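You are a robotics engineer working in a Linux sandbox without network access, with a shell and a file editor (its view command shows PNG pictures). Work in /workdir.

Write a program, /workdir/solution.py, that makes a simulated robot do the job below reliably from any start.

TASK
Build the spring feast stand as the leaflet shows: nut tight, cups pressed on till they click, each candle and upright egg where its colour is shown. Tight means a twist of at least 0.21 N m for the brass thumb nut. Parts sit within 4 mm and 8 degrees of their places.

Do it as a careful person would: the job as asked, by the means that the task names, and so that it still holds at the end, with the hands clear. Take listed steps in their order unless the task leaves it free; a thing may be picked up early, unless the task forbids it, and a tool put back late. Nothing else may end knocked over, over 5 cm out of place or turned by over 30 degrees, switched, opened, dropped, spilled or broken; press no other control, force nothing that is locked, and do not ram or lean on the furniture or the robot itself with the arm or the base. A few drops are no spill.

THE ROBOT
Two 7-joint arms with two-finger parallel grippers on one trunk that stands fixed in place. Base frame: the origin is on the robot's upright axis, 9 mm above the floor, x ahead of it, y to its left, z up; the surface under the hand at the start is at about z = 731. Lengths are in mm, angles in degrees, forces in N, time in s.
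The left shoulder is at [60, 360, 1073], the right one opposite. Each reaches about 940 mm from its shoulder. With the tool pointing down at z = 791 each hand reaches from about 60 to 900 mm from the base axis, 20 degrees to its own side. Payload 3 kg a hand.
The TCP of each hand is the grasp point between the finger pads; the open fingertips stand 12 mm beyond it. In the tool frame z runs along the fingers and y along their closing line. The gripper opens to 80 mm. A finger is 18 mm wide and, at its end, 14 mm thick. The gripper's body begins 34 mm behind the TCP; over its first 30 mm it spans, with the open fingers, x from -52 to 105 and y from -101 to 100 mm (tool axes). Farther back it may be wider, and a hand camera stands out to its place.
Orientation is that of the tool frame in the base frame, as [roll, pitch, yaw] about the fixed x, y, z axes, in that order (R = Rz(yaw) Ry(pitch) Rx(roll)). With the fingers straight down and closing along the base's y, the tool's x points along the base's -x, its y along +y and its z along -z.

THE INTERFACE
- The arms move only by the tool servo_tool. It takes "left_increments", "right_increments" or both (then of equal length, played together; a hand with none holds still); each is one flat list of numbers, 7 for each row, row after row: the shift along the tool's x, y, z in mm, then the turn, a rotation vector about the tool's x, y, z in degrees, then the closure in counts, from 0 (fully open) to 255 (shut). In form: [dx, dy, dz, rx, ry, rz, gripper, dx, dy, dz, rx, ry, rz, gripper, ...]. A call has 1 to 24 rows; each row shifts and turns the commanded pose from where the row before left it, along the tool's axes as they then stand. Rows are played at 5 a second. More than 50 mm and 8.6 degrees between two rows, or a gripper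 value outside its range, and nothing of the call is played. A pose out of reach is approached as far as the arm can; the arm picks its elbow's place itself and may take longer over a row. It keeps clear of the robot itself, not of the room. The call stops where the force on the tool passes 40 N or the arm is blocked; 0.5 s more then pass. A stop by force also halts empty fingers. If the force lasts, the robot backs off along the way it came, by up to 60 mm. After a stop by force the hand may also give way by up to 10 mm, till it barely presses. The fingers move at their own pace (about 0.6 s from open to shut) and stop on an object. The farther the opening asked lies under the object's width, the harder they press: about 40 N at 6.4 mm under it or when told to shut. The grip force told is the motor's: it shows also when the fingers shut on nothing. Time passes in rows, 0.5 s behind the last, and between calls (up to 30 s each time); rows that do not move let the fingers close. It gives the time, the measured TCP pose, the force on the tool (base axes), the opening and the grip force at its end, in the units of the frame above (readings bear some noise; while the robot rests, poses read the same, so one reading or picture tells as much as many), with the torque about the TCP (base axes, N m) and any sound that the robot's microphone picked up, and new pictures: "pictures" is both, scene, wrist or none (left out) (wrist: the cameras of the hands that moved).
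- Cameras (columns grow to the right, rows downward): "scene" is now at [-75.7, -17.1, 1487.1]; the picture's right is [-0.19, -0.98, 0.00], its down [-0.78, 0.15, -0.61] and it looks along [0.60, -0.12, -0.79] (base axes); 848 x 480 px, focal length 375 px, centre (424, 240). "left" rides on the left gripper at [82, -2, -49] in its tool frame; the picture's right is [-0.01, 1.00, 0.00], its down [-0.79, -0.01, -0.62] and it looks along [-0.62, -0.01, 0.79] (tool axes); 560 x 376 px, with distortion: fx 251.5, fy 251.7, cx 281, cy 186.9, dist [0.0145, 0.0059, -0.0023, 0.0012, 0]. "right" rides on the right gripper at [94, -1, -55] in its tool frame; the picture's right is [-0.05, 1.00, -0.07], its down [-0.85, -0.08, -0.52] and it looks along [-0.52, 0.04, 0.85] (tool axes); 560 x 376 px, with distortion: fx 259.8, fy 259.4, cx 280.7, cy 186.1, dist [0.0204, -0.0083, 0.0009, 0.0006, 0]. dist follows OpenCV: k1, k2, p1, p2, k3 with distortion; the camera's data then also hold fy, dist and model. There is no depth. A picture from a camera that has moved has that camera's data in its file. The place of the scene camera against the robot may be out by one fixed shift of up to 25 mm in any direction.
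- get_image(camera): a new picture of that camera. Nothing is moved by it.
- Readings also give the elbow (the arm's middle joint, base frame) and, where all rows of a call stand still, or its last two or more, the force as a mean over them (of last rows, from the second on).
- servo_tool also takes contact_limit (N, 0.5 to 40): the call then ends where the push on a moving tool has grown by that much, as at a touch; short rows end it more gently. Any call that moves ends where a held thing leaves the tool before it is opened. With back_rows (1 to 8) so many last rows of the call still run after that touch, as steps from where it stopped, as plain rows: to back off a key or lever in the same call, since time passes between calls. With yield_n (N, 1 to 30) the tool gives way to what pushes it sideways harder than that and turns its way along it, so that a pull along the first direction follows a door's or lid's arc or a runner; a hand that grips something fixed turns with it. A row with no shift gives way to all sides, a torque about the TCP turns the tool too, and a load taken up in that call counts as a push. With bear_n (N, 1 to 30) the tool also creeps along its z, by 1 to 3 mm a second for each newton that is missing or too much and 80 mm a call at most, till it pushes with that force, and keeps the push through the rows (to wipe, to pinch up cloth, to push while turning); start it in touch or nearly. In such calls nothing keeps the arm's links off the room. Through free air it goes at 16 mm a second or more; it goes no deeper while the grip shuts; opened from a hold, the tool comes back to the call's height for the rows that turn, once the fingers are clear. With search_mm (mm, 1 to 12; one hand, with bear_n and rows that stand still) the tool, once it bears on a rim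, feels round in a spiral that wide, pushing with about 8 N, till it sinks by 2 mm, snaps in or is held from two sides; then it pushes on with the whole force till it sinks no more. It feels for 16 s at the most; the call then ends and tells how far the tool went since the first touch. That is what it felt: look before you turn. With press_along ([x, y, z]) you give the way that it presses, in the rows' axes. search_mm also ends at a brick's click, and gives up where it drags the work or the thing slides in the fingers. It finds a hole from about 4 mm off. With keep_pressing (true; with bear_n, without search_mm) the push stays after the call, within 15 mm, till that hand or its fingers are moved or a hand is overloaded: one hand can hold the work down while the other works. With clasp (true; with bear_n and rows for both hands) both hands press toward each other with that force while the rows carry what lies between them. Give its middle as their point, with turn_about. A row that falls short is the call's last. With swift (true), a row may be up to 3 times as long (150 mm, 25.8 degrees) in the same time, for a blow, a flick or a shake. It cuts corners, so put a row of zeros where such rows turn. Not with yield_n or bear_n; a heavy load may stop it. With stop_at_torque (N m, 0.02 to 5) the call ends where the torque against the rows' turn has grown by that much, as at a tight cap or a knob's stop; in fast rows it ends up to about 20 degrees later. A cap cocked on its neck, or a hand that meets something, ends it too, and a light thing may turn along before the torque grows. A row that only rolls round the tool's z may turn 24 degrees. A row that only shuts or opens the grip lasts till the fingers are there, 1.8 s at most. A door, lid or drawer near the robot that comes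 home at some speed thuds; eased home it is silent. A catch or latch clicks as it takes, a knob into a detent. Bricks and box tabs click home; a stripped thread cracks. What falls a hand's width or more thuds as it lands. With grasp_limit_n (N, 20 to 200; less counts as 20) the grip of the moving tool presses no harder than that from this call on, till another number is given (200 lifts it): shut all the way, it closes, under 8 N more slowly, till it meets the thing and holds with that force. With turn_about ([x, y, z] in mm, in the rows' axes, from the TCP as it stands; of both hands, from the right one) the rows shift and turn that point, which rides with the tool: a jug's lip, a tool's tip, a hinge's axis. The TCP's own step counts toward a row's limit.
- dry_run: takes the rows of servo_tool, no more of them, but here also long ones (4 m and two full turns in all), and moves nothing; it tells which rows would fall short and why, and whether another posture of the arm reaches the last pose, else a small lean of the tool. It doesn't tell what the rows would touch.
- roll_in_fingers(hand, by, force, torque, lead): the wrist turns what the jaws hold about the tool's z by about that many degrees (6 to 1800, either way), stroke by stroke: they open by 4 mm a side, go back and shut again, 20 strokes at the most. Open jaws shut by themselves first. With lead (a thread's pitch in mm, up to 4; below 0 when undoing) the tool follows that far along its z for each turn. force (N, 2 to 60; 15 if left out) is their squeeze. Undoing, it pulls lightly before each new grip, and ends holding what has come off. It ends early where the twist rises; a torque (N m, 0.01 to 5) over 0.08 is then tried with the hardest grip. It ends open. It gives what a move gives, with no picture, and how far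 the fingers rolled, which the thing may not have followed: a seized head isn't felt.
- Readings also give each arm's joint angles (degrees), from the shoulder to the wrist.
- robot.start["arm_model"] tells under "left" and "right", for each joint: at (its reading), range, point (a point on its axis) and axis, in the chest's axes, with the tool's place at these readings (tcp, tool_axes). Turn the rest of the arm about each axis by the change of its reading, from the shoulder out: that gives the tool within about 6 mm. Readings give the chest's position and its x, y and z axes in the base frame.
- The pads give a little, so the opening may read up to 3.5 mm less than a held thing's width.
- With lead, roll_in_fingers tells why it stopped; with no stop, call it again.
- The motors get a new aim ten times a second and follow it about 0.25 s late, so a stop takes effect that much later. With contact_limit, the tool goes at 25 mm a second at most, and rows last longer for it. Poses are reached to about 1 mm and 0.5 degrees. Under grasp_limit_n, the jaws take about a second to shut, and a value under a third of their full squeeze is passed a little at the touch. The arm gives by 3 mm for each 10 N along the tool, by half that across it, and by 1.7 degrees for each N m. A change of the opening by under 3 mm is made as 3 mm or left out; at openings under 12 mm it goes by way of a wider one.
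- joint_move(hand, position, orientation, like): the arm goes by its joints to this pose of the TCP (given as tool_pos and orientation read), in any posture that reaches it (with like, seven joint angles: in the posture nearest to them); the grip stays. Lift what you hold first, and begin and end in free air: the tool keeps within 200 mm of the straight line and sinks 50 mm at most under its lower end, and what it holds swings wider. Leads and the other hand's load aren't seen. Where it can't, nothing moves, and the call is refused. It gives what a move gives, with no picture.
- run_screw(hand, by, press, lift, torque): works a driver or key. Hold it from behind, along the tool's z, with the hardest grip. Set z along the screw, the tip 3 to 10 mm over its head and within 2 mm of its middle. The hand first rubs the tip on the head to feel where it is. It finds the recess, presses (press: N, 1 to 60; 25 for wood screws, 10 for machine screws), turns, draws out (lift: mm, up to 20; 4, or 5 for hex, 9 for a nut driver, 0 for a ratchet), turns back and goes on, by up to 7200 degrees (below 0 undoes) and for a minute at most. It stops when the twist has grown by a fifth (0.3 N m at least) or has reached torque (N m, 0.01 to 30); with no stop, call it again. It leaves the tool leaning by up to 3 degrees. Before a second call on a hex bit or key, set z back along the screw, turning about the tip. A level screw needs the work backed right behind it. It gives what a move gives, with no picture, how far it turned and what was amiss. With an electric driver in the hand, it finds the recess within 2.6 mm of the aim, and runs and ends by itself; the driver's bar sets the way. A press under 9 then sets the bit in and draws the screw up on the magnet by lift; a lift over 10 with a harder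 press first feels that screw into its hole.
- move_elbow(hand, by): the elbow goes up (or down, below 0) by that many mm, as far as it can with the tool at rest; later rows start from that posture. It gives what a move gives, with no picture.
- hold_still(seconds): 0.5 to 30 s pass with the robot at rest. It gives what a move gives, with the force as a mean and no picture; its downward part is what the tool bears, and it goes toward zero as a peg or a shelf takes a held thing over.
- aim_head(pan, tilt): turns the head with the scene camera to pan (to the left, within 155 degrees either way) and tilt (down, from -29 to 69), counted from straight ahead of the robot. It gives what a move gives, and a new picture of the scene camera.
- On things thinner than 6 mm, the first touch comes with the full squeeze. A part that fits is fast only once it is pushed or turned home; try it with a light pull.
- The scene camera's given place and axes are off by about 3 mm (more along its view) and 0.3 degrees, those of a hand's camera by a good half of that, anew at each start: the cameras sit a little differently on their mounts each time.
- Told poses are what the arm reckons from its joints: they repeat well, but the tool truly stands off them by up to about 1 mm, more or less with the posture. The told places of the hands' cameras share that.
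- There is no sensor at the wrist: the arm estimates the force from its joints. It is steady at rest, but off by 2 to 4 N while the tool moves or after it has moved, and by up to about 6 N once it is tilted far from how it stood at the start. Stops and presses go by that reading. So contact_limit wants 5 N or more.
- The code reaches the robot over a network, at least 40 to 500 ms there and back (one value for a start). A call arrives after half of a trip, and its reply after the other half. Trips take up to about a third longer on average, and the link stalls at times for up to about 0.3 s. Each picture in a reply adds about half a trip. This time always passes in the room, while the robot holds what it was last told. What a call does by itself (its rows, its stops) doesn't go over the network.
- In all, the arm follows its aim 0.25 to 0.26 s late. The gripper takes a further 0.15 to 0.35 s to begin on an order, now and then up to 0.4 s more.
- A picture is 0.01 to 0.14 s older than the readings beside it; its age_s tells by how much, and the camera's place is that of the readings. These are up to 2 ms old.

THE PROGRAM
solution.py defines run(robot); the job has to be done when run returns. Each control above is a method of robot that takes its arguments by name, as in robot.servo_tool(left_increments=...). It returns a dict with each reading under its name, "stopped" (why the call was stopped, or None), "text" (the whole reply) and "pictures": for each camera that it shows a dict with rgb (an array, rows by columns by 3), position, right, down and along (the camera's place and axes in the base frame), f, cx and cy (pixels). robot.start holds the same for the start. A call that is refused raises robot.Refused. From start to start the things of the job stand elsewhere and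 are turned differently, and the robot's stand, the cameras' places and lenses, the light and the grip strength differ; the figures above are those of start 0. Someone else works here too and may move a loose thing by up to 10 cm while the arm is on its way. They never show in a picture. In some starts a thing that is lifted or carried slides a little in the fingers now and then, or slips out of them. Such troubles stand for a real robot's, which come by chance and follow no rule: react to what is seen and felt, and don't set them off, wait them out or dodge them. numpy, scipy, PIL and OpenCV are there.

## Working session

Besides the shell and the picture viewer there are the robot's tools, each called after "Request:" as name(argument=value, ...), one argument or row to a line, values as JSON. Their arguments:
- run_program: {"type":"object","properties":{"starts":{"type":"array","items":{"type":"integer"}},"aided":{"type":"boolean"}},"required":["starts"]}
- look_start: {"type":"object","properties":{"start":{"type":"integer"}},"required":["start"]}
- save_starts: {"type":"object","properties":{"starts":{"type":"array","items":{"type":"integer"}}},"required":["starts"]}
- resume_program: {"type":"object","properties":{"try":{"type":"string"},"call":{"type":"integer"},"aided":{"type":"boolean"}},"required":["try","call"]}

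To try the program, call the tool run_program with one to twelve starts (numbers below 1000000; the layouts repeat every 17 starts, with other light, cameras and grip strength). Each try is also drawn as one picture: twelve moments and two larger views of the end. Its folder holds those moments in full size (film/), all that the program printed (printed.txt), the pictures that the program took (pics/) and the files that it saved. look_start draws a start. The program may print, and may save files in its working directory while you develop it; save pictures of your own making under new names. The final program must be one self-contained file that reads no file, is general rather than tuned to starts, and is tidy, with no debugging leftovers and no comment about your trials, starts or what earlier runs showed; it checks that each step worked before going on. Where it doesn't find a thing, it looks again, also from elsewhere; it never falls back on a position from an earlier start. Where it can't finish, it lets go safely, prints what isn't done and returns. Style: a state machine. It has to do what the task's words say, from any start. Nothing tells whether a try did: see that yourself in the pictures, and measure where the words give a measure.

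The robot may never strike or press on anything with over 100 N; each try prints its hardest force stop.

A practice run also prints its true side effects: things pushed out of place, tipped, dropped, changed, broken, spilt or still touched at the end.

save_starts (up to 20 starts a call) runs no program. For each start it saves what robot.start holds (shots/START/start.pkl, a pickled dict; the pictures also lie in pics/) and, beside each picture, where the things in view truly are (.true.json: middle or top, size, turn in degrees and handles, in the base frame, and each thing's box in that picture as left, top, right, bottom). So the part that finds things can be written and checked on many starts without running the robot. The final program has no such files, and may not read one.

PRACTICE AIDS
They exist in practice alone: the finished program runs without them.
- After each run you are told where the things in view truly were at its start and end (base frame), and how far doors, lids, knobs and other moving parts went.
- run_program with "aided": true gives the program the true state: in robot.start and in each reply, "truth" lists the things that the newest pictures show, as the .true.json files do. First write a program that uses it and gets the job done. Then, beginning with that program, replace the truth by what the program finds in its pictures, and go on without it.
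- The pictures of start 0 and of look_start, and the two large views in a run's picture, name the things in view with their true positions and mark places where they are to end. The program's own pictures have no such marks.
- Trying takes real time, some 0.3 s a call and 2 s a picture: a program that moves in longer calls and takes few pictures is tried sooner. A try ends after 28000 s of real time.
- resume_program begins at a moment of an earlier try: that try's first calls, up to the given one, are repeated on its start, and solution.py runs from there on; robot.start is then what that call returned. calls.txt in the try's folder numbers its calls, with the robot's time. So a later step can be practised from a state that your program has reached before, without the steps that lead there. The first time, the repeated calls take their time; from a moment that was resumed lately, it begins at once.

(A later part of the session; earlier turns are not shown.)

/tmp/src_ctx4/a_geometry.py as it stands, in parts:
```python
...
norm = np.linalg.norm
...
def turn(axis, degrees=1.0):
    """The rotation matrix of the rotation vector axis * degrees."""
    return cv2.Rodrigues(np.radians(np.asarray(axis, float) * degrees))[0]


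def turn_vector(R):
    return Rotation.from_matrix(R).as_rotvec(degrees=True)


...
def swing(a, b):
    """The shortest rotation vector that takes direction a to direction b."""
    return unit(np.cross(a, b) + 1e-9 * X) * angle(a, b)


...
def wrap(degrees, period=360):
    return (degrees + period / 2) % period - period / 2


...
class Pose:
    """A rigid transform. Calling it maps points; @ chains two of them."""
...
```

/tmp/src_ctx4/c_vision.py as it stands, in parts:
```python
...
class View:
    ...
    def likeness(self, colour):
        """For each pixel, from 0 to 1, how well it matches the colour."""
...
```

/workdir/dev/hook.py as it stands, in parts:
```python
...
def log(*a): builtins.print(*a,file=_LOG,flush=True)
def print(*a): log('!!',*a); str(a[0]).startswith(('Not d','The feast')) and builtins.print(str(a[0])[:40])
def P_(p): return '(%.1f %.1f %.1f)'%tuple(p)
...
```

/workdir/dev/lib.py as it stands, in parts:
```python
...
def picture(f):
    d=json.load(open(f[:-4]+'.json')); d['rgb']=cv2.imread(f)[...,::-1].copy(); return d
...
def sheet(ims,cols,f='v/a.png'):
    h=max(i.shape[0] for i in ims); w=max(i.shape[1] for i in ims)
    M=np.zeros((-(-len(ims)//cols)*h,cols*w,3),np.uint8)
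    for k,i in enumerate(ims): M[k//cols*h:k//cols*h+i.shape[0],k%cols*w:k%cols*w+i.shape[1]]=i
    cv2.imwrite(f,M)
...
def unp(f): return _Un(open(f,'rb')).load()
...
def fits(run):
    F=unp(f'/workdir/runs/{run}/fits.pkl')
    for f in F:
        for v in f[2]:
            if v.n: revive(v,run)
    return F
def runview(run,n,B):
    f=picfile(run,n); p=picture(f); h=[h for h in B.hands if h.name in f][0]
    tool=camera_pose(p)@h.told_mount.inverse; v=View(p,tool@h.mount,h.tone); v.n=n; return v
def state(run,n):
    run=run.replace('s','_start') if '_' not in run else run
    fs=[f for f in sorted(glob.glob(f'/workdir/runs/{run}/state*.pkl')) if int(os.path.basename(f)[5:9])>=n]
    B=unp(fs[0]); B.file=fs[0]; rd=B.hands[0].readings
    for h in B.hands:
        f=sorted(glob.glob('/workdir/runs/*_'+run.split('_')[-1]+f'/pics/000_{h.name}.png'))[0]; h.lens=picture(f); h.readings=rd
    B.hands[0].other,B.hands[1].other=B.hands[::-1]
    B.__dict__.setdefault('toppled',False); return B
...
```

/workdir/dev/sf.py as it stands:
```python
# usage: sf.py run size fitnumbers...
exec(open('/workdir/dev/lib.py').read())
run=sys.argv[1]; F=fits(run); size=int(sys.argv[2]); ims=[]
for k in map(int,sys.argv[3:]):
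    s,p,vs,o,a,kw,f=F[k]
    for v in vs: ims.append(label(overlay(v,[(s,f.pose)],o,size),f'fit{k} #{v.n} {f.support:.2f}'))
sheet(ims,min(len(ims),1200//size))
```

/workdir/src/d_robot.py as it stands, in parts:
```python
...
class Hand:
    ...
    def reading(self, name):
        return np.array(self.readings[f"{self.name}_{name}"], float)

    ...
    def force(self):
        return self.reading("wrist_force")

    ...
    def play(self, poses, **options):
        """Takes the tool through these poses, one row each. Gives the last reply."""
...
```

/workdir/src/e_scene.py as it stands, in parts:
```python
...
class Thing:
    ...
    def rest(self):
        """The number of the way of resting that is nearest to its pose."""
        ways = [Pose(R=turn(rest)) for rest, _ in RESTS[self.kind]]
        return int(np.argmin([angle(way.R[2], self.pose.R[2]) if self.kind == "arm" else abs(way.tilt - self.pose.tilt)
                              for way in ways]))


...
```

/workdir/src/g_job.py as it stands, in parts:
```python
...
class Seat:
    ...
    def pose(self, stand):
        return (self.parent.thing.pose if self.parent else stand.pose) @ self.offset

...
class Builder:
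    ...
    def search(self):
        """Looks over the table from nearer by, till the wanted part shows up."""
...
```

```bash
cd /workdir && for r in 022_start43 022_start32 020_start27 020_start29 017_start23; do echo "== $r $(grep -o 'scale [0-9.]*' runs/$r/log.txt) $(grep -o "'heard': '[^']*'" runs/$r/log.txt | sort | uniq -c | tr '\n' ' ') $(grep twist runs/$r/log.txt)"; done; for r in 022_start32 020_start27; do sed -n '/^VERIFY nut/,/PLAN pot/p' runs/$r/log.txt | grep 'bear\|=6\.5\|grasp_' | sed -E "s/\{'stopped.*//; s/j3.*j7 -?[0-9]+//" | cut -c1-150 | head -8; done; sed -n '/^VERIFY nut/,$p' runs/022_start43/log.txt | grep 'sight cup\|heard\|grasp_' | sed -E "s/j3.*j7 -?[0-9]+//" | cut -c1-170 | head -20; grep -n '"cup"\|CUP_\|PEG\|DISC' src/b_shapes.py
```

```text
== 022_start43 scale 0.9383       3 'heard': 'snap'    twist 0.55 grip 29.1
== 022_start32 scale 0.9508       4 'heard': 'snap'    twist 0.00 grip 39.6
  twist 0.40 grip 39.3
== 020_start27 scale 0.9977       4 'heard': 'snap'    twist 0.00 grip 42.3
  twist 0.00 grip 42.2
  twist 0.00 grip 41.6
  twist 0.00 grip 41.8
  twist 1.02 grip 42.2
== 020_start29 scale 0.9884       4 'heard': 'snap'    twist 0.39 grip 33.3
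== 017_start23 scale 0.9363       4 'heard': 'snap'       1 'heard': 'thud'  
   #570 r servo 1 grasp_=200 (468.4 -400.8 763.7) F(-1 1 1) M 0.06 w 19.2  
   #580 r servo 12 contac=6.5 (394.2 144.6 872.7) F(-1 -2 -0) M 0.12 w 19.2  
   #581 r servo 12 bear_n=28.0 (391.1 148.4 862.4) F(-11 -3 27) M 0.17 w 19.2  {'heard': 'snap'}
   #597 r servo 1 grasp_=200 (456.8 -187.7 770.5) F(-2 0 1) M 0.2 w 19.6  
   #607 r servo 12 contac=6.5 (575.6 135.4 871.0) F(-2 -3 1) M 0.03 w 19.6  
   #608 r servo 12 bear_n=28.0 (577.7 136.9 860.6) F(-1 -2 28) M 0.13 w 19.6  
   #609 r servo 12 bear_n=28.0 (578.9 137.0 860.3) F(-1 -1 26) M 0.03 w 19.6  {'heard': 'snap'}
   #626 r servo 1 grasp_=200 (378.5 -342.2 771.1) F(-2 -1 2) M 0.06 w 18.4  
   #517 r servo 1 grasp_=200 (495.1 -507.7 755.2) F(-0 1 0) M 0.05 w 20.7  
   #526 r servo 12 contac=6.5 (596.9 38.6 867.4) F(1 1 3) M 0.05 w 20.7  
   #527 r servo 12 bear_n=28.0 (598.1 39.7 860.8) F(2 1 27) M 0.01 w 20.7  
   #528 r servo 12 bear_n=28.0 (600.5 40.0 859.4) F(5 2 28) M -0.08 w 20.3  {'heard': 'snap'}
   #546 r servo 1 grasp_=200 (340.7 -332.9 758.8) F(0 0 0) M 0.05 w 19.9  
   #555 r servo 12 contac=6.5 (407.9 20.4 873.3) F(1 1 2) M -0.08 w 19.1  
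   #556 r servo 12 bear_n=28.0 (407.6 20.9 871.4) F(-0 -0 27) M 0.01 w 19.1  {'heard': 'snap'}
   #580 r servo 1 grasp_=200 (689.4 -124.9 755.2) F(1 3 2) M 0.02 w 21.1  
   #463 r servo 1 grasp_=200 (453.3 -288.8 770.3) F(-2 1 -3) M 0.13 w 18.1  
   #513 r servo 1 grasp_=200 (444.3 -640.2 762.6) F(0 2 -0) M -0.08 w 18.8  
   #565 r servo 1 grasp_=200 (443.9 -640.4 762.3) F(-1 1 0) M 0.14 w 19.4  
   #618 r servo 1 grasp_=200 (441.9 -638.0 762.0) F(-2 3 -2) M -0.06 w 24.8  {'stopped': 'stopped in row 1 (right hand): the force on the to', 'stops so far': '1, the har
   #630 r servo 1 grasp_=200 (442.0 -638.8 762.0) F(-2 3 -0) M -0.11 w 19.4  {'stops so far': '1, the hardest at 40 N'}
   #682 r servo 1 grasp_=200 (444.3 -639.0 762.0) F(-0 2 1) M -0.01 w 18.8  {'stops so far': '1, the hardest at 40 N'}
   #731 r servo 1 grasp_=200 (443.1 -638.4 762.7) F(-1 3 -1) M -0.03 w 18.9  {'stops so far': '1, the hardest at 40 N'}
   #744 r servo 12 bear_n=28.0 (540.5 -47.7 850.0) F(-0 8 28) M 0.13 w 18.3  {'heard': 'snap', 'stops so far': '1, the hardest at 40 N'}
  sight cup fit92 True q0.92 off (-0.4 0.1 -0.0) ideal (0.1 0.6 -2.7) tilt 1.9 err(-1.0 0.0 0.0) tilt 2/3 dyaw 0
   #761 r servo 1 grasp_=200 (812.1 -553.7 761.9) F(-2 1 0) M 0.0 w 18.1  {'stops so far': '1, the hardest at 40 N'}
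   #811 r servo 1 grasp_=200 (443.3 -637.8 763.2) F(0 2 -0) M 0.05 w 18.1  {'stops so far': '1, the hardest at 40 N'}
   #840 r servo 12 bear_n=28.0 (651.8 -125.0 850.0) F(2 4 28) M 0.18 w 18.1  {'heard': 'snap', 'stops so far': '1, the hardest at 40 N'}
  sight cup fit104 True q0.89 off (-0.4 -0.1 -0.0) ideal (-0.0 -1.0 -3.2) tilt 2.3 err(98.6 -75.0 -0.5) tilt 2/2 dyaw 0
   #856 r servo 1 grasp_=200 (785.2 -400.1 761.6) F(-1 2 -0) M 0.04 w 19.1  {'stops so far': '1, the hardest at 40 N'}
   #888 r servo 12 bear_n=28.0 (471.6 -152.7 849.3) F(-10 -1 21) M -0.1 w 18.3  {'heard': 'snap', 'stops so far': '1, the hardest at 40 N'}
  sight cup fit112 True q0.49 off (0.0 0.2 0.0) ideal (1.2 0.5 -1.5) tilt 7.5 err(117.5 29.5 107.1) tilt 8/0 dyaw -0
   #904 r servo 1 grasp_=200 (359.6 -183.7 762.0) F(-1 3 -0) M 0.09 w 18.1  {'stops so far': '1, the hardest at 40 N'}
   #955 r servo 1 grasp_=200 (442.9 -637.8 762.8) F(-1 4 0) M 0.04 w 18.1  {'stops so far': '1, the hardest at 40 N'}
   #1006 r servo 1 grasp_=200 (442.0 -638.1 761.9) F(-1 0 -0) M 0.09 w 19.4  {'stops so far': '1, the hardest at 40 N'}
   #1058 r servo 1 grasp_=200 (443.2 -637.7 761.8) F(-1 2 -0) M 0.04 w 19.2  {'stops so far': '1, the hardest at 40 N'}
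133:ARM_THICKNESS, ARM_TOP, TENON_LENGTH, ARM_REACH, DISC_TOP, PEG_TOP = 5.0, 9.0, 18.0, 76.2, 12.4, 18.3
136:CUP_HEIGHT, CUP_FLOOR, CUP_RADIUS = 29.9, 10.0, 9.8
185:    head = [lathe([(4, 3.7), (8.7, 9.1), (8.7, DISC_TOP)], "brass", 24, at),
186:            lathe([(3.1, DISC_TOP), (3.1, PEG_TOP - 2), (1.8, PEG_TOP)], "brass", 12, at)]
205:    return Shape([lathe([(CUP_RADIUS, 0), (CUP_RADIUS, CUP_HEIGHT)], "brass"),
206:                  lathe([(CUP_RADIUS, 7.5), (18.55, 10), (18.55, 11.4)], "brass")],
207:                 [patch(circle(7.5, CUP_HEIGHT), "dark")])
224:            "dish": dish_shape, "nut": nut_shape, "cup": cup_shape, "pot": pot_shape, "candle": candle_shape}
```

```bash
cd /workdir && L=runs/022_start43/log.txt; grep -B6 "heard" $L | grep 'bear\|6\.5' | sed -E "s/\{'stop.*//; s/j3.*j7 -?[0-9]+//" | cut -c1-110; cat > dev/x1.py <<'E'
def PREP(B):
    h=B.hand; B.robot.aim_head(pan=150,tilt=0)
    def T(t):
        h.picture(); c=h.pose.p
        log(t,h.heard,P_(h.pose.p),'tooltilt',turn_vector(turn(swing(-Z,h.pose.R[:,2]))),'F',h.force,'M',h.reading('moment').round(2).tolist(),[(x['name'][-5:],x['centre'],x['tilt']) for x in _TR['now'] if norm((x['centre']-c)[:2])<50 and x['centre'][2]>800 or 'hub' in x['name']])
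    T('touch')
    for f in (10,20,30):
        h.rest(8,bear_n=f,keep_pressing=True); T('bear%d'%f)
    for k in range(5):
        if h.force[2]>36 or h.heard: break
        h.play([h.aim@Pose(0.8*Z)]*3); T('push')
    globals()['STOP']=lambda s,n:True
RESUME='/workdir/runs/022_start43/state0473_press.pkl'
E
./mk "$(cat dev/x1.py)"
```

```text
   #741 r servo 12 contac=6.5 (538.3 -52.5 863.1) F(-1 4 1) M -0.13 w 18.1  
   #742 r servo 12 bear_n=28.0 (540.0 -50.4 851.1) F(-2 7 27) M 0.14 w 18.1  
   #743 r servo 12 bear_n=28.0 (540.4 -49.5 850.3) F(-1 6 27) M 0.01 w 18.1  
   #744 r servo 12 bear_n=28.0 (540.5 -47.7 850.0) F(-0 8 28) M 0.13 w 18.3  {'heard': 'snap', 'stops so far':
   #839 r servo 12 contac=6.5 (648.2 -127.2 871.5) F(2 3 0) M 0.08 w 17.9  
   #840 r servo 12 bear_n=28.0 (651.8 -125.0 850.0) F(2 4 28) M 0.18 w 18.1  {'heard': 'snap', 'stops so far':
   #886 r servo 12 contac=6.5 (468.4 -155.1 864.6) F(-3 2 2) M -0.12 w 18.1  
   #887 r servo 12 bear_n=28.0 (471.8 -152.7 851.8) F(-16 0 22) M 0.0 w 18.1  
   #888 r servo 12 bear_n=28.0 (471.6 -152.7 849.3) F(-10 -1 21) M -0.1 w 18.3  {'heard': 'snap', 'stops so fa
```

Request:
resume_program(
  try="022_start43",
  call=473,
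  aided=true,
)

```text
start 43: the program ran to its end; ended at 1036 s after 18 calls; force stops 0; side effects: kh cup1 is still touched; kh cup1 does not stay where it was left; kh arm0 does not stay where it was left; picture: runs/026_start43/film.png
truly, at the start (base frame, mm): copper feast stand middle [540.0, -142.0, 800.0], turned -82.0 degrees; walnut hub block middle [441.0, 178.0, 757.0], turned 76.0 degrees; copper top dish middle [489.0, 277.0, 760.0], turned -125.0 degrees; ribboned wheat pot middle [503.0, 63.0, 788.0], turned 0.0 degrees; brass candle arm middle [713.0, -23.0, 752.0], turned -66.0 degrees; red feast candle middle [595.0, -382.0, 787.0], turned 43.0 degrees; red wooden egg middle [398.0, -570.0, 763.0], turned -136.0 degrees; brass candle arm middle [674.0, 57.0, 745.0], turned -171.0 degrees; blue feast candle middle [602.0, -346.0, 787.0], turned 162.0 degrees; blue wooden egg middle [679.0, -366.0, 763.0], turned -85.0 degrees; brass candle arm middle [815.0, 235.0, 752.0], turned 135.0 degrees; green feast candle middle [557.0, -476.0, 787.0], turned 65.0 degrees; green wooden egg middle [504.0, -392.0, 773.0], turned -124.0 degrees; brass candle arm middle [365.0, 27.0, 752.0], turned -89.0 degrees; yellow feast candle middle [542.0, -540.0, 787.0], turned 32.0 degrees; yellow wooden egg middle [493.0, -454.0, 773.0], turned 121.0 degrees
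truly, at the end (base frame, mm): copper feast stand middle [546.0, -142.0, 800.0], turned -82.0 degrees; walnut hub block middle [546.0, -141.0, 828.0], turned -172.0 degrees; copper top dish middle [545.0, -142.0, 851.0], turned -150.0 degrees; ribboned wheat pot middle [505.0, 60.0, 788.0], turned 0.0 degrees; brass candle arm middle [598.0, -134.0, 843.0], turned 8.0 degrees; red feast candle middle [597.0, -382.0, 787.0], turned 44.0 degrees; red wooden egg middle [594.0, -78.0, 770.0], turned -111.0 degrees; brass candle arm middle [537.0, -88.0, 836.0], turned 98.0 degrees; blue feast candle middle [603.0, -345.0, 787.0], turned 162.0 degrees; blue wooden egg middle [482.0, -94.0, 770.0], turned 142.0 degrees; brass candle arm middle [491.0, -148.0, 823.0], turned -174.0 degrees; green wooden egg middle [498.0, -205.0, 770.0], turned -175.0 degrees; brass candle arm middle [552.0, -195.0, 836.0], turned -82.0 degrees; yellow wooden egg middle [610.0, -189.0, 770.0], turned -172.0 degrees; brass thumb nut middle [546.0, -142.0, 858.0], turned 75.0 degrees; brass candle cup middle [359.0, -184.0, 753.0], turned -52.0 degrees
Not done: cup, cup, cup, cup, pot, blue
```

```bash
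cd /workdir && grep -v '^   #' runs/026_start43/log.txt | cut -c1-300 | sed -E 's/ +/ /g' | head -22
```

```text
touch (453.4 -154.1 866.5) tooltilt [ 0.6 -1.9 0. ] F [-2.9 1.3 -0.4] M [-0.53, -0.3, -0.15] [('block', [543.0, -142.0, 827.0], 2), ('e arm', [489.0, -150.0, 833.0], 4), ('e cup', [454.0, -154.0, 858.0], 2)]
bear10 (452.8 -154.2 857.6) tooltilt [ 0.6 -1.9 0. ] F [-6.9 0.1 5.4] M [-0.18, -0.22, 0.1] [('block', [544.0, -142.0, 828.0], 6), ('e arm', [490.0, -149.0, 828.0], 11), ('e cup', [454.0, -154.0, 849.0], 2)]
bear20 (453.2 -153.4 852.0) tooltilt [ 0.5 -2. 0. ] F [-13.6 -1.2 18.5] M [-0.1, -0.16, 0.0] [('block', [545.0, -142.0, 828.0], 7), ('e arm', [491.0, -149.0, 826.0], 15)]
bear30 (453.2 -152.7 849.5) tooltilt [ 0.6 -2.4 0. ] F [-16.3 -0.3 28.9] M [-0.31, -0.38, -0.08] [('block', [545.0, -142.0, 828.0], 7), ('e arm', [491.0, -148.0, 824.0], 18)]
push (453.3 -152.7 849.5) tooltilt [ 0.6 -2.4 0. ] F [-16.2 -0.2 28.2] M [-0.31, -0.34, -0.09] [('block', [545.0, -142.0, 828.0], 7), ('e arm', [491.0, -148.0, 824.0], 18)]
push (453.1 -152.1 848.8) tooltilt [ 0.6 -2.4 0. ] F [-16.6 -0.1 30.6] M [-0.33, -0.44, -0.15] [('block', [545.0, -141.0, 828.0], 8), ('e arm', [491.0, -148.0, 824.0], 18)]
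push (453.1 -152.6 848.3) tooltilt [ 0.4 -2.5 0. ] F [-15.6 0.2 29.5] M [-0.23, -0.33, 0.04] [('block', [545.0, -141.0, 828.0], 8), ('e arm', [491.0, -148.0, 824.0], 19)]
push (453.3 -152.0 848.0) tooltilt [ 0.4 -2.4 0. ] F [-16.4 -0.4 31. ] M [-0.32, -0.32, 0.05] [('block', [546.0, -141.0, 828.0], 8), ('e arm', [491.0, -148.0, 823.0], 19)]
push (453.0 -152.5 847.1) tooltilt [ 0.4 -2.5 0. ] F [-15.4 -0.1 31.7] M [-0.26, -0.37, 0.07] [('block', [546.0, -141.0, 828.0], 8), ('e arm', [491.0, -148.0, 823.0], 20)]
!! Not done: cup, cup, cup, cup, pot, blue candle, green candle, yellow candle, red candle
```

```bash
cd /workdir; cat > dev/nutyaw.py <<'E'
exec(open('dev/lib.py').read())
for r in sys.argv[1:]:
    F=unp(f'runs/{r}/fits.pkl'); out=[]
    for k,f in enumerate(F):
        T=f[5].get('truth') or []
        n=[x for x in T if 'thumb' in x['name']]; s=[x for x in T if 'stand' in x['name']]; d=[x for x in T if 'dish' in x['name']]
        if n and s and norm(n[0]['centre']-np.array(s[0]['centre']))<80:
            o='%s:%d/%d'%(f[5]['kind'][:3],wrap(n[0]['yaw']-s[0]['yaw']),n[0]['centre'][2]-s[0]['centre'][2])
            if not out or o[3:]!=out[-1][3:]: out.append(o)
    print(r,*out)
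E
python3 dev/nutyaw.py 022_start43 022_start32 020_start27 020_start29; sed -n '/^INSERT nut/,/^TIGHTEN/p' runs/022_start32/log.txt | grep '6\.5\|^!!\|  hold\|  fit\|  =' | sed -E "s/\{'stop.*//; s/j3.*j7 -?[0-9]+//" | cut -c1-130 | awk 'NR<4 || !/servo/ || NR>30'; grep -B6 -m1 '^INSERT nut' runs/022_start32/log.txt | grep -v '#' | cut -c1-160
```

```text
022_start43 nut:157/58 cup:171/58 cup:-176/58 cup:-175/58
022_start32 nut:-106/57 cup:-107/57 cup:-106/57
020_start27 nut:141/59
020_start29 cup:-163/58
   #330 l servo 15 contac=6.5 (484.6 140.5 881.5) F(1 1 1) M 0.03 w 24.8  
   #333 l servo 14 contac=6.5 (485.6 140.2 881.3) F(1 -0 -0) M 0.05 w 24.8  
   #336 l servo 14 contac=6.5 (484.2 140.6 881.3) F(1 0 1) M 0.01 w 24.8  
!! insert (nut): the part does not go into its seat
  hold nut ref 320 q 0.99 0.61 0.93 0.93 0.94 0.93 0.40 0.95 prior err(-1.7 0.7 -0.2) tilt 0/0 dyaw -0
  fit53 r131 [364, 366] d (-0.3 0.1 0.0) rot (0.0 -0.0 0.1) sup 0.62 len 2327
  fit54 r29 [364, 366] d (0.2 0.1 -0.0) rot (-0.0 0.0 -0.0) sup 0.64 len 46
!! insert (nut): the part does not go into its seat
  hold nut ref 320 q 0.99 0.51 0.94 0.93 0.90 0.52 0.37 0.92 prior err(-2.7 0.7 -0.2) tilt 0/0 dyaw 0
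  = nut (606.2 629.8 746.3) tilt 0.0 q 0.82 err(-0.8 0.8 0.3) tilt 0/0 dyaw -0 | ALIGN cost 19 lean 0 spin 35
  fit55 r15 [416] d (0.5 -0.0 -0.0) rot (-0.6 0.9 -0.2) sup 0.94 len 224
  hold nut ref 419 q 0.99 0.96 prior err(0.6 0.5 -0.6) tilt 0/1 dyaw -0
  fit56 r131 [422, 424] d (0.3 0.1 -0.0) rot (0.0 0.0 0.0) sup 0.63 len 2273
  fit57 r29 [422, 424] d (0.3 0.4 -0.0) rot (-0.0 0.0 -0.0) sup 0.66 len 45
   #428 l servo 15 contac=6.5 (484.6 141.0 875.7) F(0 1 0) M 0.02 w 25.2  
  hold nut ref 320 q 0.99 0.94 prior err(-2.2 0.5 -0.2) tilt 0/2 dyaw 0
  fit51 r131 [324, 326] d (-0.2 0.5 0.0) rot (0.0 -0.0 0.0) sup 0.62 len 2310
  fit52 r29 [324, 326] d (0.2 0.4 -0.0) rot (-0.0 0.0 -0.0) sup 0.73 len 48
```

```bash
cd /workdir && sed -n '/^PLAN nut/,/^INSERT nut/p' runs/022_start32/log.txt | head -16 | sed -E "s/\{'stop.*//" | cut -c1-130;  sed -n '/^INSERT nut/,/^!!/p' runs/022_start32/log.txt | grep '6\.5' | head -11 | awk '{printf "%s %s %s | ", $6,$7,$8}'; echo; for k in nut cup hub dish pot candle; do echo "$k: $(cat runs/02[02]_start*/log.txt | grep "  hold.* $k " | grep -o 'prior err([^)]*)' | sed 's/prior err//' | awk 'length($0)<18' | head -14 | tr '\n' ' ')"; done
```

```text
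PLAN nut #313 t874
   #314 l move_ 0 by=300 (360.4 241.8 868.0) F(1 -2 0) M -0.03 w 12.0 j3 -21 j7 -131 {'left hand out of reach, a': 'row 1'}
  = nut (318.2 274.8 749.4) tilt 38.2 q 0.71 err(-0.8 -0.2 -0.6) tilt 38/41 dyaw -0 | ALIGN cost 27 lean 38 spin -122
PICK nut #314 t878
   #315 l servo 1 (360.4 241.8 868.0) F(1 -2 0) M -0.02 w 44.0 j3 -21 j7 -131 
   #316 l servo 18 (305.9 256.5 776.7) F(0 0 -1) M 0.0 w 44.0 j3 19 j7 -7 
   #317 pic
  fit50 r15 [317] d (2.4 1.5 0.1) rot (1.4 -0.9 0.6) sup 0.97 len 224
   #318 l servo 10 contac=9.0 (313.8 269.4 758.2) F(0 1 -0) M -0.07 w 44.0 j3 16 j7 -3 
   #319 l servo 1 grasp_=200 (314.0 269.3 758.1) F(0 0 -0) M -0.07 w 24.8 j3 16 j7 -3 
   #320 pic
   #321 l servo 8 (313.6 269.3 808.0) F(2 1 -2) M -0.02 w 24.8 j3 18 j7 -16 
ALIGN nut #321 t894
   #322 l servo 24 (464.5 89.8 925.6) F(1 0 0) M -0.06 w 24.8 j3 14 j7 12 
   #323 l servo 1 (464.4 89.8 925.5) F(0 0 0) M -0.07 w 24.8 j3 14 j7 12 
   #324 pic
(484.6 140.5 881.5) | (485.6 140.2 881.3) | (484.2 140.6 881.3) | (484.7 141.1 881.0) | (484.5 138.8 881.0) | (486.6 139.4 881.2) | (483.1 141.4 881.0) | (486.2 140.4 880.9) | (483.0 140.1 881.0) | (485.4 138.5 880.7) | (483.7 141.8 880.8) | 
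nut: (0.2 1.6 1.1) (0.3 -0.2 -0.5) (-2.2 0.5 -0.2) (-1.7 0.7 -0.2) (-2.7 0.7 -0.2) (0.6 0.5 -0.6) 
cup: (-0.3 0.6 0.2) (-0.1 0.1 0.9) (-0.5 -0.7 0.8) (0.0 -0.5 1.3) (-0.2 -0.1 0.7) (0.6 0.7 0.8) (0.9 -0.2 1.0) (0.4 0.4 0.8) (-0.2 1.0 0.6) (-0.8 0.7 0.6) (-0.5 0.7 1.7) (-0.2 -0.5 0.7) (-0.6 0.2 0.4) (-1.0 0.8 0.4) 
hub: (0.6 0.4 -0.2) (0.5 0.4 -0.6) (0.1 0.4 1.2) (0.1 -0.9 0.5) (0.5 0.3 -0.0) (1.7 -0.2 -0.6) (1.2 -0.1 0.3) (-0.7 0.3 -0.5) 
dish: (1.7 0.3 -0.4) (-0.2 -0.0 0.0) (-1.7 -0.3 0.3) (-0.3 0.1 -0.7) (-0.6 -1.6 -2.7) 
pot: (0.9 1.3 0.7) (-0.5 0.3 -0.1) (0.3 0.6 0.2) 
candle: (-0.6 -0.5 -0.0) (-0.3 -0.3 1.2) (0.2 0.5 0.4) (0.1 0.6 0.2) (0.5 0.3 1.0) (0.8 0.3 1.6) (-0.5 0.2 2.1) (1.0 0.5 1.5) (0.2 -0.4 0.9) (-0.9 -0.8 1.7) (0.5 -1.0 1.5) (0.4 -0.5 1.4) (-2.8 1.0 1.3) 
```

```bash
cd /workdir && python3 - <<'E'
import re,glob,numpy as np,collections
D=collections.defaultdict(list)
for f in glob.glob('runs/02[02]_start*/log.txt')+glob.glob('runs/017_start*/log.txt'):
    L=[l for l in open(f) if not l.startswith('   #')]
    for i,l in enumerate(L[:-2]):
        m=re.match(r'  = (?:\w+ )?(\w+) \(.*err\(([^)]*)\)',l); n=re.search(r' d \(([^)]*)\).*sup ([\d.]+)',L[i+2])
        if m and n and L[i+1].startswith('PICK'):
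            e=np.array(m[2].split(),float); d=np.array(n[1].split(),float)
            if abs(e).max()<5 and float(n[2])>0.3: D[m[1]].append([*e,*(e+d/2)[:2],*(e+d)[:2]])
np.set_printoptions(precision=2,suppress=True)
for k,v in D.items(): v=np.array(v); print(k,len(v),'rms',np.sqrt((v**2).mean(0)),'mean',v.mean(0)[:3])
E
cat src/c_vision.py | sed -n '/^def fit_shape/,$p'
```

```text
egg 77 rms [0.87 0.73 0.69 0.79 0.8  0.83 1.03] mean [-0.48 -0.15  0.36]
arm 51 rms [0.68 0.86 0.72 0.59 0.73 0.6  0.72] mean [0.06 0.14 0.17]
dish 7 rms [0.79 0.52 0.24 0.72 0.62 0.75 0.75] mean [-0.14  0.37  0.16]
nut 5 rms [0.86 0.54 0.41 0.59 0.61 0.91 0.85] mean [-0.22  0.16 -0.16]
cup 15 rms [0.55 0.41 0.54 0.42 0.43 0.36 0.48] mean [ 0.32  0.27 -0.49]
pot 4 rms [0.71 0.7  0.67 0.88 0.71 1.67 0.8 ] mean [-0.25  0.42 -0.05]
candle 17 rms [0.49 0.87 1.17 0.51 0.8  0.61 0.76] mean [-0.18  0.26 -1.09]
hub 9 rms [0.5  0.81 0.48 0.46 0.73 0.45 0.74] mean [-0.24  0.31 -0.28]
def fit_shape(shape, pose, views, others=(), slack=(10, 10, 10, 20, 20, 20), reaches=(8, 5, 3, 2),
              frame=None, stretch=1e-4, riders=()):
    """Moves the shape, and the riders with it, until their edges lie on those in the views.

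    slack is the expected error of the given pose along and about the axes of frame
    (by default the base's axes at the shape's middle), stretch that of its size.
    """
    frame = frame or Pose(pose(shape.centre))
    prior = np.diag(1 / vec(*slack[:3], *np.radians(slack[3:]), stretch, 0.1) ** 2)
    total, pivot, nominal = np.zeros(8), frame.p, shape
    riders = [(rider, pose.inverse @ place) for rider, place in riders]
    for reach in reaches:
        rows, length = [], 0.0
        bodies = [(shape, pose), *((rider, pose @ offset) for rider, offset in riders)]
        for view, body in itertools.product(views, bodies):
            points, normals, colours = expected_edges(view, *body, [*others, *(b for b in bodies if b is not body)])
            if len(points):
                length += len(points) * edge_spacing(view, *body)
                uv = view.project(points)
                slope = np.column_stack([np.sum((view.project(points + 0.1 * axis) - uv) * normals, 1) / 0.1
                                         for axis in frame.R.T])
                lever = (points - pivot) @ frame.R
                rows.append(np.column_stack([slope, np.cross(lever, slope), np.sum(lever * slope, 1), np.ones(len(uv)),
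                                             *find_edges(view, uv, normals, colours, reach)]))
        if not rows:
            return Fit(pose, 0.0, 0)
        rows = np.vstack(rows)
        jacobian, offset, clarity = rows[:, :8], rows[:, 8], rows[:, 9]
        step = np.zeros(8)
        for width in (reach, reach / 2, reach / 3, reach / 4):
            weight = clarity / (1 + ((offset - jacobian @ step) / width) ** 2) ** 2
            step = np.linalg.solve(jacobian.T * weight @ jacobian + prior, jacobian.T * weight @ offset - prior @ total)
        total[:7] += step[:7]
        pose = pose.turned(turn(frame.R @ np.degrees(step[3:6])), pivot)
        pose = pose.shifted(frame.R @ step[:3] + step[6] * (pose.p - pivot))
        pivot = pivot + frame.R @ step[:3]
        if stretch > 1e-3:
            shape = nominal.scaled(1 + total[6])
    in_place = ramp(np.abs(offset - jacobian @ step), 1.4, 0.7) * ramp(clarity, 0.1, 0.5)
    return Fit(pose, float(in_place.mean()), length, 1 + total[6])
```

```bash
cd /workdir && python3 dev/sf.py 022_start36 260 8 10 11 && echo ok
```

```text
ok
```

View /workdir/v/a.png

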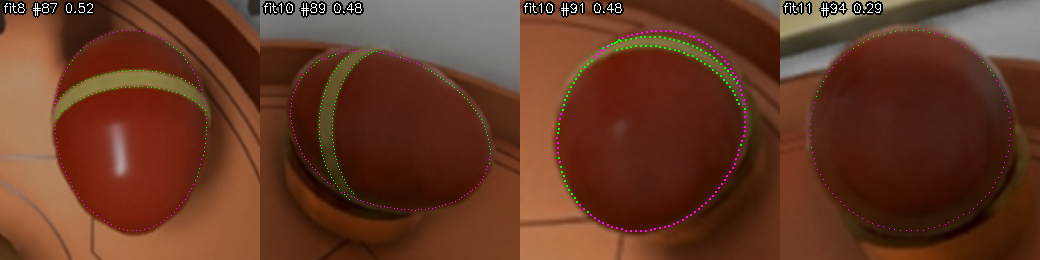

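```bash
cd /workdir && sed -n '/^HAND_OVER arm #289/,/^SET_ASIDE arm #305/p' runs/022_start43/log.txt | sed -E "s/ F\(.*w / w /" | cut -c1-130; grep -n -A9 'def contains\|def core' src/b_shapes.py | cut -c1-150; grep -n -A16 'def likeness' src/c_vision.py | cut -c1-160; grep -n -A6 '^HUES\|^TINTS' src/*.py | cut -c1-170
```

```text
HAND_OVER arm #289 t995
   #290 l servo 13 (500.0 120.9 980.0) w 19.2 j3 83 j7 -167 
   #291 pic
  hold arm ref 288 q 0.45 0.55 prior err(1.4 -0.7 -1.6) tilt 50/48 dyaw 0
   #292 r servo 1 (479.7 -479.4 1070.9) w 14.6 j3 15 j7 -20 
   #293 r servo 24 (538.2 -35.4 969.3) w 14.6 j3 1 j7 -159 
   #294 r servo 4 (546.0 22.4 955.2) w 14.6 j3 3 j7 -166 
   #295 pic
   #296 r servo 14 (593.3 83.1 1002.0) w 14.6 j3 7 j7 -155 
   #297 pic
  fit44 r44 [295, 297] d (-1.0 -1.5 0.0) rot (-2.2 -0.8 1.0) sup 0.83 len 596
!! hand_over (arm): no free way for the hand
RECOVER arm #297 t1029
   #298 r servo 1 (593.5 83.2 1002.2) w 14.6 j3 7 j7 -155 
   #299 r servo 18 contac=18.0 (606.5 51.6 1030.9) w 14.6 j3 6 j7 -154 
HAND_OVER arm #299 t1037
   #300 r servo 24 (493.0 -418.5 1066.7) w 14.6 j3 8 j7 -26 
   #301 r servo 4 (478.8 -479.5 1072.0) w 14.6 j3 5 j7 -17 
   #302 l servo 13 (580.1 119.6 979.2) w 19.2 j3 59 j7 -162 
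   #303 pic
  hold arm ref 288 q 0.53 0.66 prior err(0.2 -1.0 0.1) tilt 68/68 dyaw -0
   #304 r servo 1 (478.9 -479.4 1071.8) w 14.6 j3 5 j7 -17 
  fit45 r44 [] d (0.0 0.0 0.0) rot (0.0 0.0 0.0) sup 0.00 len 0
!! hand_over (arm): the part is not in the hand as expected
RECOVER arm #304 t1074
   #305 r servo 1 (478.9 -479.4 1071.8) w 14.6 j3 5 j7 -17 
SET_ASIDE arm #305 t1078
113:    def core(self):
114-        """A few points spread through the coloured parts, a little under their surface."""
115-        points = np.vstack([s.centre + 0.75 * (s.surface(self.spacing) - s.centre)
116-                            for s in self.outline if s.colour != "white"])
117-        return points[np.random.default_rng(0).permutation(len(points))[:60]]
118-
119-    @cached_property
120-    def colours(self):
121-        return sorted({s.colour for s in self.outline} - {"white"})
122-
123:    def contains(self, points, margin=0.0):
124-        return np.any([(points @ s.planes[:, :3].T + s.planes[:, 3]).max(-1) < margin for s in self.bulk], axis=0)
125-
126-
127-# Nominal sizes; the whole set shares one scale, which is measured on the stand.
128-TRAY_RADIUS, TRAY_RIM, TRAY_FLOOR = 124.1, 14.4, 4.0
129-RING_CIRCLE, RING_TOP, EGG_SEAT = 84.7, 16.4, 5.3
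130-STAR_CIRCLE = 90.0
131-FLANGE_TOP, ROD_TOP, ROD_RADIUS = 82.4, 129.6, 3.8
132-HUB_HALF, HUB_HEIGHT, SOCKET_CIRCLE = 25.5, 20.0, 17.1
73:    def likeness(self, colour):
74-        """For each pixel, from 0 to 1, how well it matches the colour."""
75-        if colour not in self.maps:
76-            hue, saturation, value = self.hsv
77-            match = ramp(value, 10, 22) * (ramp(value, 145, 120) if colour == "walnut" else 1)
78-            if colour == "brass":  # it has the hue of the boards, and has to stand out from them
79-                behind = cv2.morphologyEx(cv2.blur(saturation, (3, 3))[::3, ::3], cv2.MORPH_OPEN,
80-                                          cv2.getStructuringElement(cv2.MORPH_ELLIPSE, (11, 11)))
81-                behind = cv2.resize(cv2.dilate(behind, np.ones((5, 5))), saturation.shape[::-1])
82-                saturation = saturation - 0.5 * np.minimum(behind, 0.42)
83-            for channel, (a, b, c, d) in zip((hue, saturation), PALETTE[colour]):
84-                match = match * ramp(channel, a, b) * ramp(channel, d, c)
85-            self.maps[colour] = np.float32(match)
86-        return self.maps[colour]
87-
88-    def project(self, points):
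89-        q = self.pose.local(points)
src/c_vision.py:16:TINTS = {"brass": (170, 120, 45), "yellow": (170, 130, 15), "red": (150, 30, 25), "green": (35, 120, 45),
src/c_vision.py-17-         "blue": (30, 60, 150), "copper": (170, 80, 50)}
src/c_vision.py-18-GAMMA, SHADE = 1.6, 0.7
src/c_vision.py-19-
src/c_vision.py-20-
src/c_vision.py-21-def sample(image, uv):
src/c_vision.py-22-    """The image's values at these pixel positions, of any shape."""
```

```bash
cd /workdir && sed -n 3,15p src/c_vision.py | cut -c1-150; grep -n -A14 'def blobs\|def silhouette' src/c_vision.py | cut -c1-150; python3 - <<'E'
exec(open('dev/lib.py').read())
B=state('022s36',91); ims=[]
import re
ns=[int(x) for x in re.findall(r'#(\d+) pic',open('runs/022_start36/log.txt').read()) if 88<int(x)<108][:6]
for n in ns:
    v=runview('022_start36',n,B); a=np.clip(v.rgb,0,255).astype(np.uint8)[...,::-1]; b=np.uint8(255*np.dstack([v.likeness('copper'),0*v.likeness('red'),v.likeness('red')]))
    ims.append(cv2.resize(np.vstack([a[::-1,::-1],b[::-1,::-1]]),None,fx=.33,fy=.33,interpolation=cv2.INTER_AREA))
sheet(ims,6)
E
```

```text
# Soft limits of each colour: hue and saturation, each as (out, in, in, out).
PALETTE = {
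    "brass": ((24, 30, 58, 68), (0.3, 0.42, 2, 3)),
    "yellow": ((29, 35, 56, 66), (0.62, 0.78, 2, 3)),
    "red": ((-30, -18, 11, 16), (0.45, 0.6, 2, 3)),
    "green": ((68, 85, 160, 180), (0.28, 0.42, 2, 3)),
    "blue": ((190, 205, 245, 265), (0.3, 0.45, 2, 3)),
    "copper": ((5, 11, 27, 32), (0.4, 0.52, 2, 3)),
    "walnut": ((-15, -2, 24, 32), (0.1, 0.2, 0.5, 0.62)),
    "wood": ((18, 26, 50, 60), (0.12, 0.22, 0.5, 0.62)),
    "white": ((-99, -98, 398, 399), (-2, -1, 0.18, 0.33)),
}
COPPER_HUE = 21.0
132:    def silhouette(self, things, colours=None):
133-        """A mask of these things, or of their parts that have one of these colours."""
134-        mask = np.zeros(self.raw.shape[:2], np.uint8)
135-        for shape, pose in things:
136-            for solid in shape.bulk:
137-                if colours is None or solid.colour in colours:
138-                    points = pose(solid.vertices)
139-                    points = points[self.pose.local(points)[:, 2] > 10]
140-                    if len(points) > 2:
141-                        corners = (self.project(points).clip(-4000, 4000) * 8).astype(np.int32)
142-                        cv2.fillConvexPoly(mask, cv2.convexHull(corners), 1, shift=3)
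143-        return mask
144-
145:    def blobs(self, colour, skip):
146-        """Patches of the colour outside the mask, each as an array of its pixels."""
147-        mask = np.uint8((self.likeness(colour) > 0.5) & (cv2.dilate(skip, np.ones((7, 7))) == 0))
148-        _, labels, stats, _ = cv2.connectedComponentsWithStats(mask)
149-        return [np.argwhere(labels[y:y + h, x:x + w] == i)[:, ::-1] + (x, y)
150-                for i, (x, y, w, h, area) in enumerate(stats) if i and area >= 25]
151-
152-
153-def measure_tone(views):
154-    """The correction that turns the table, which fills most of these views, a middle grey."""
155-    spots = np.mgrid[300:800:6.0, -450:450:6.0, 735:736].reshape(3, -1).T
156-    rgb = np.vstack([sample(view.rgb, view.project(spots[view.sees(spots)])) for view in views]) + 1
157-    grey = np.ones(3, np.float32)
158-    for spread in (0.35, 0.15, 0.08):
159-        plain = np.ptp(rgb / grey, axis=1) < spread * np.max(rgb / grey, axis=1)
```

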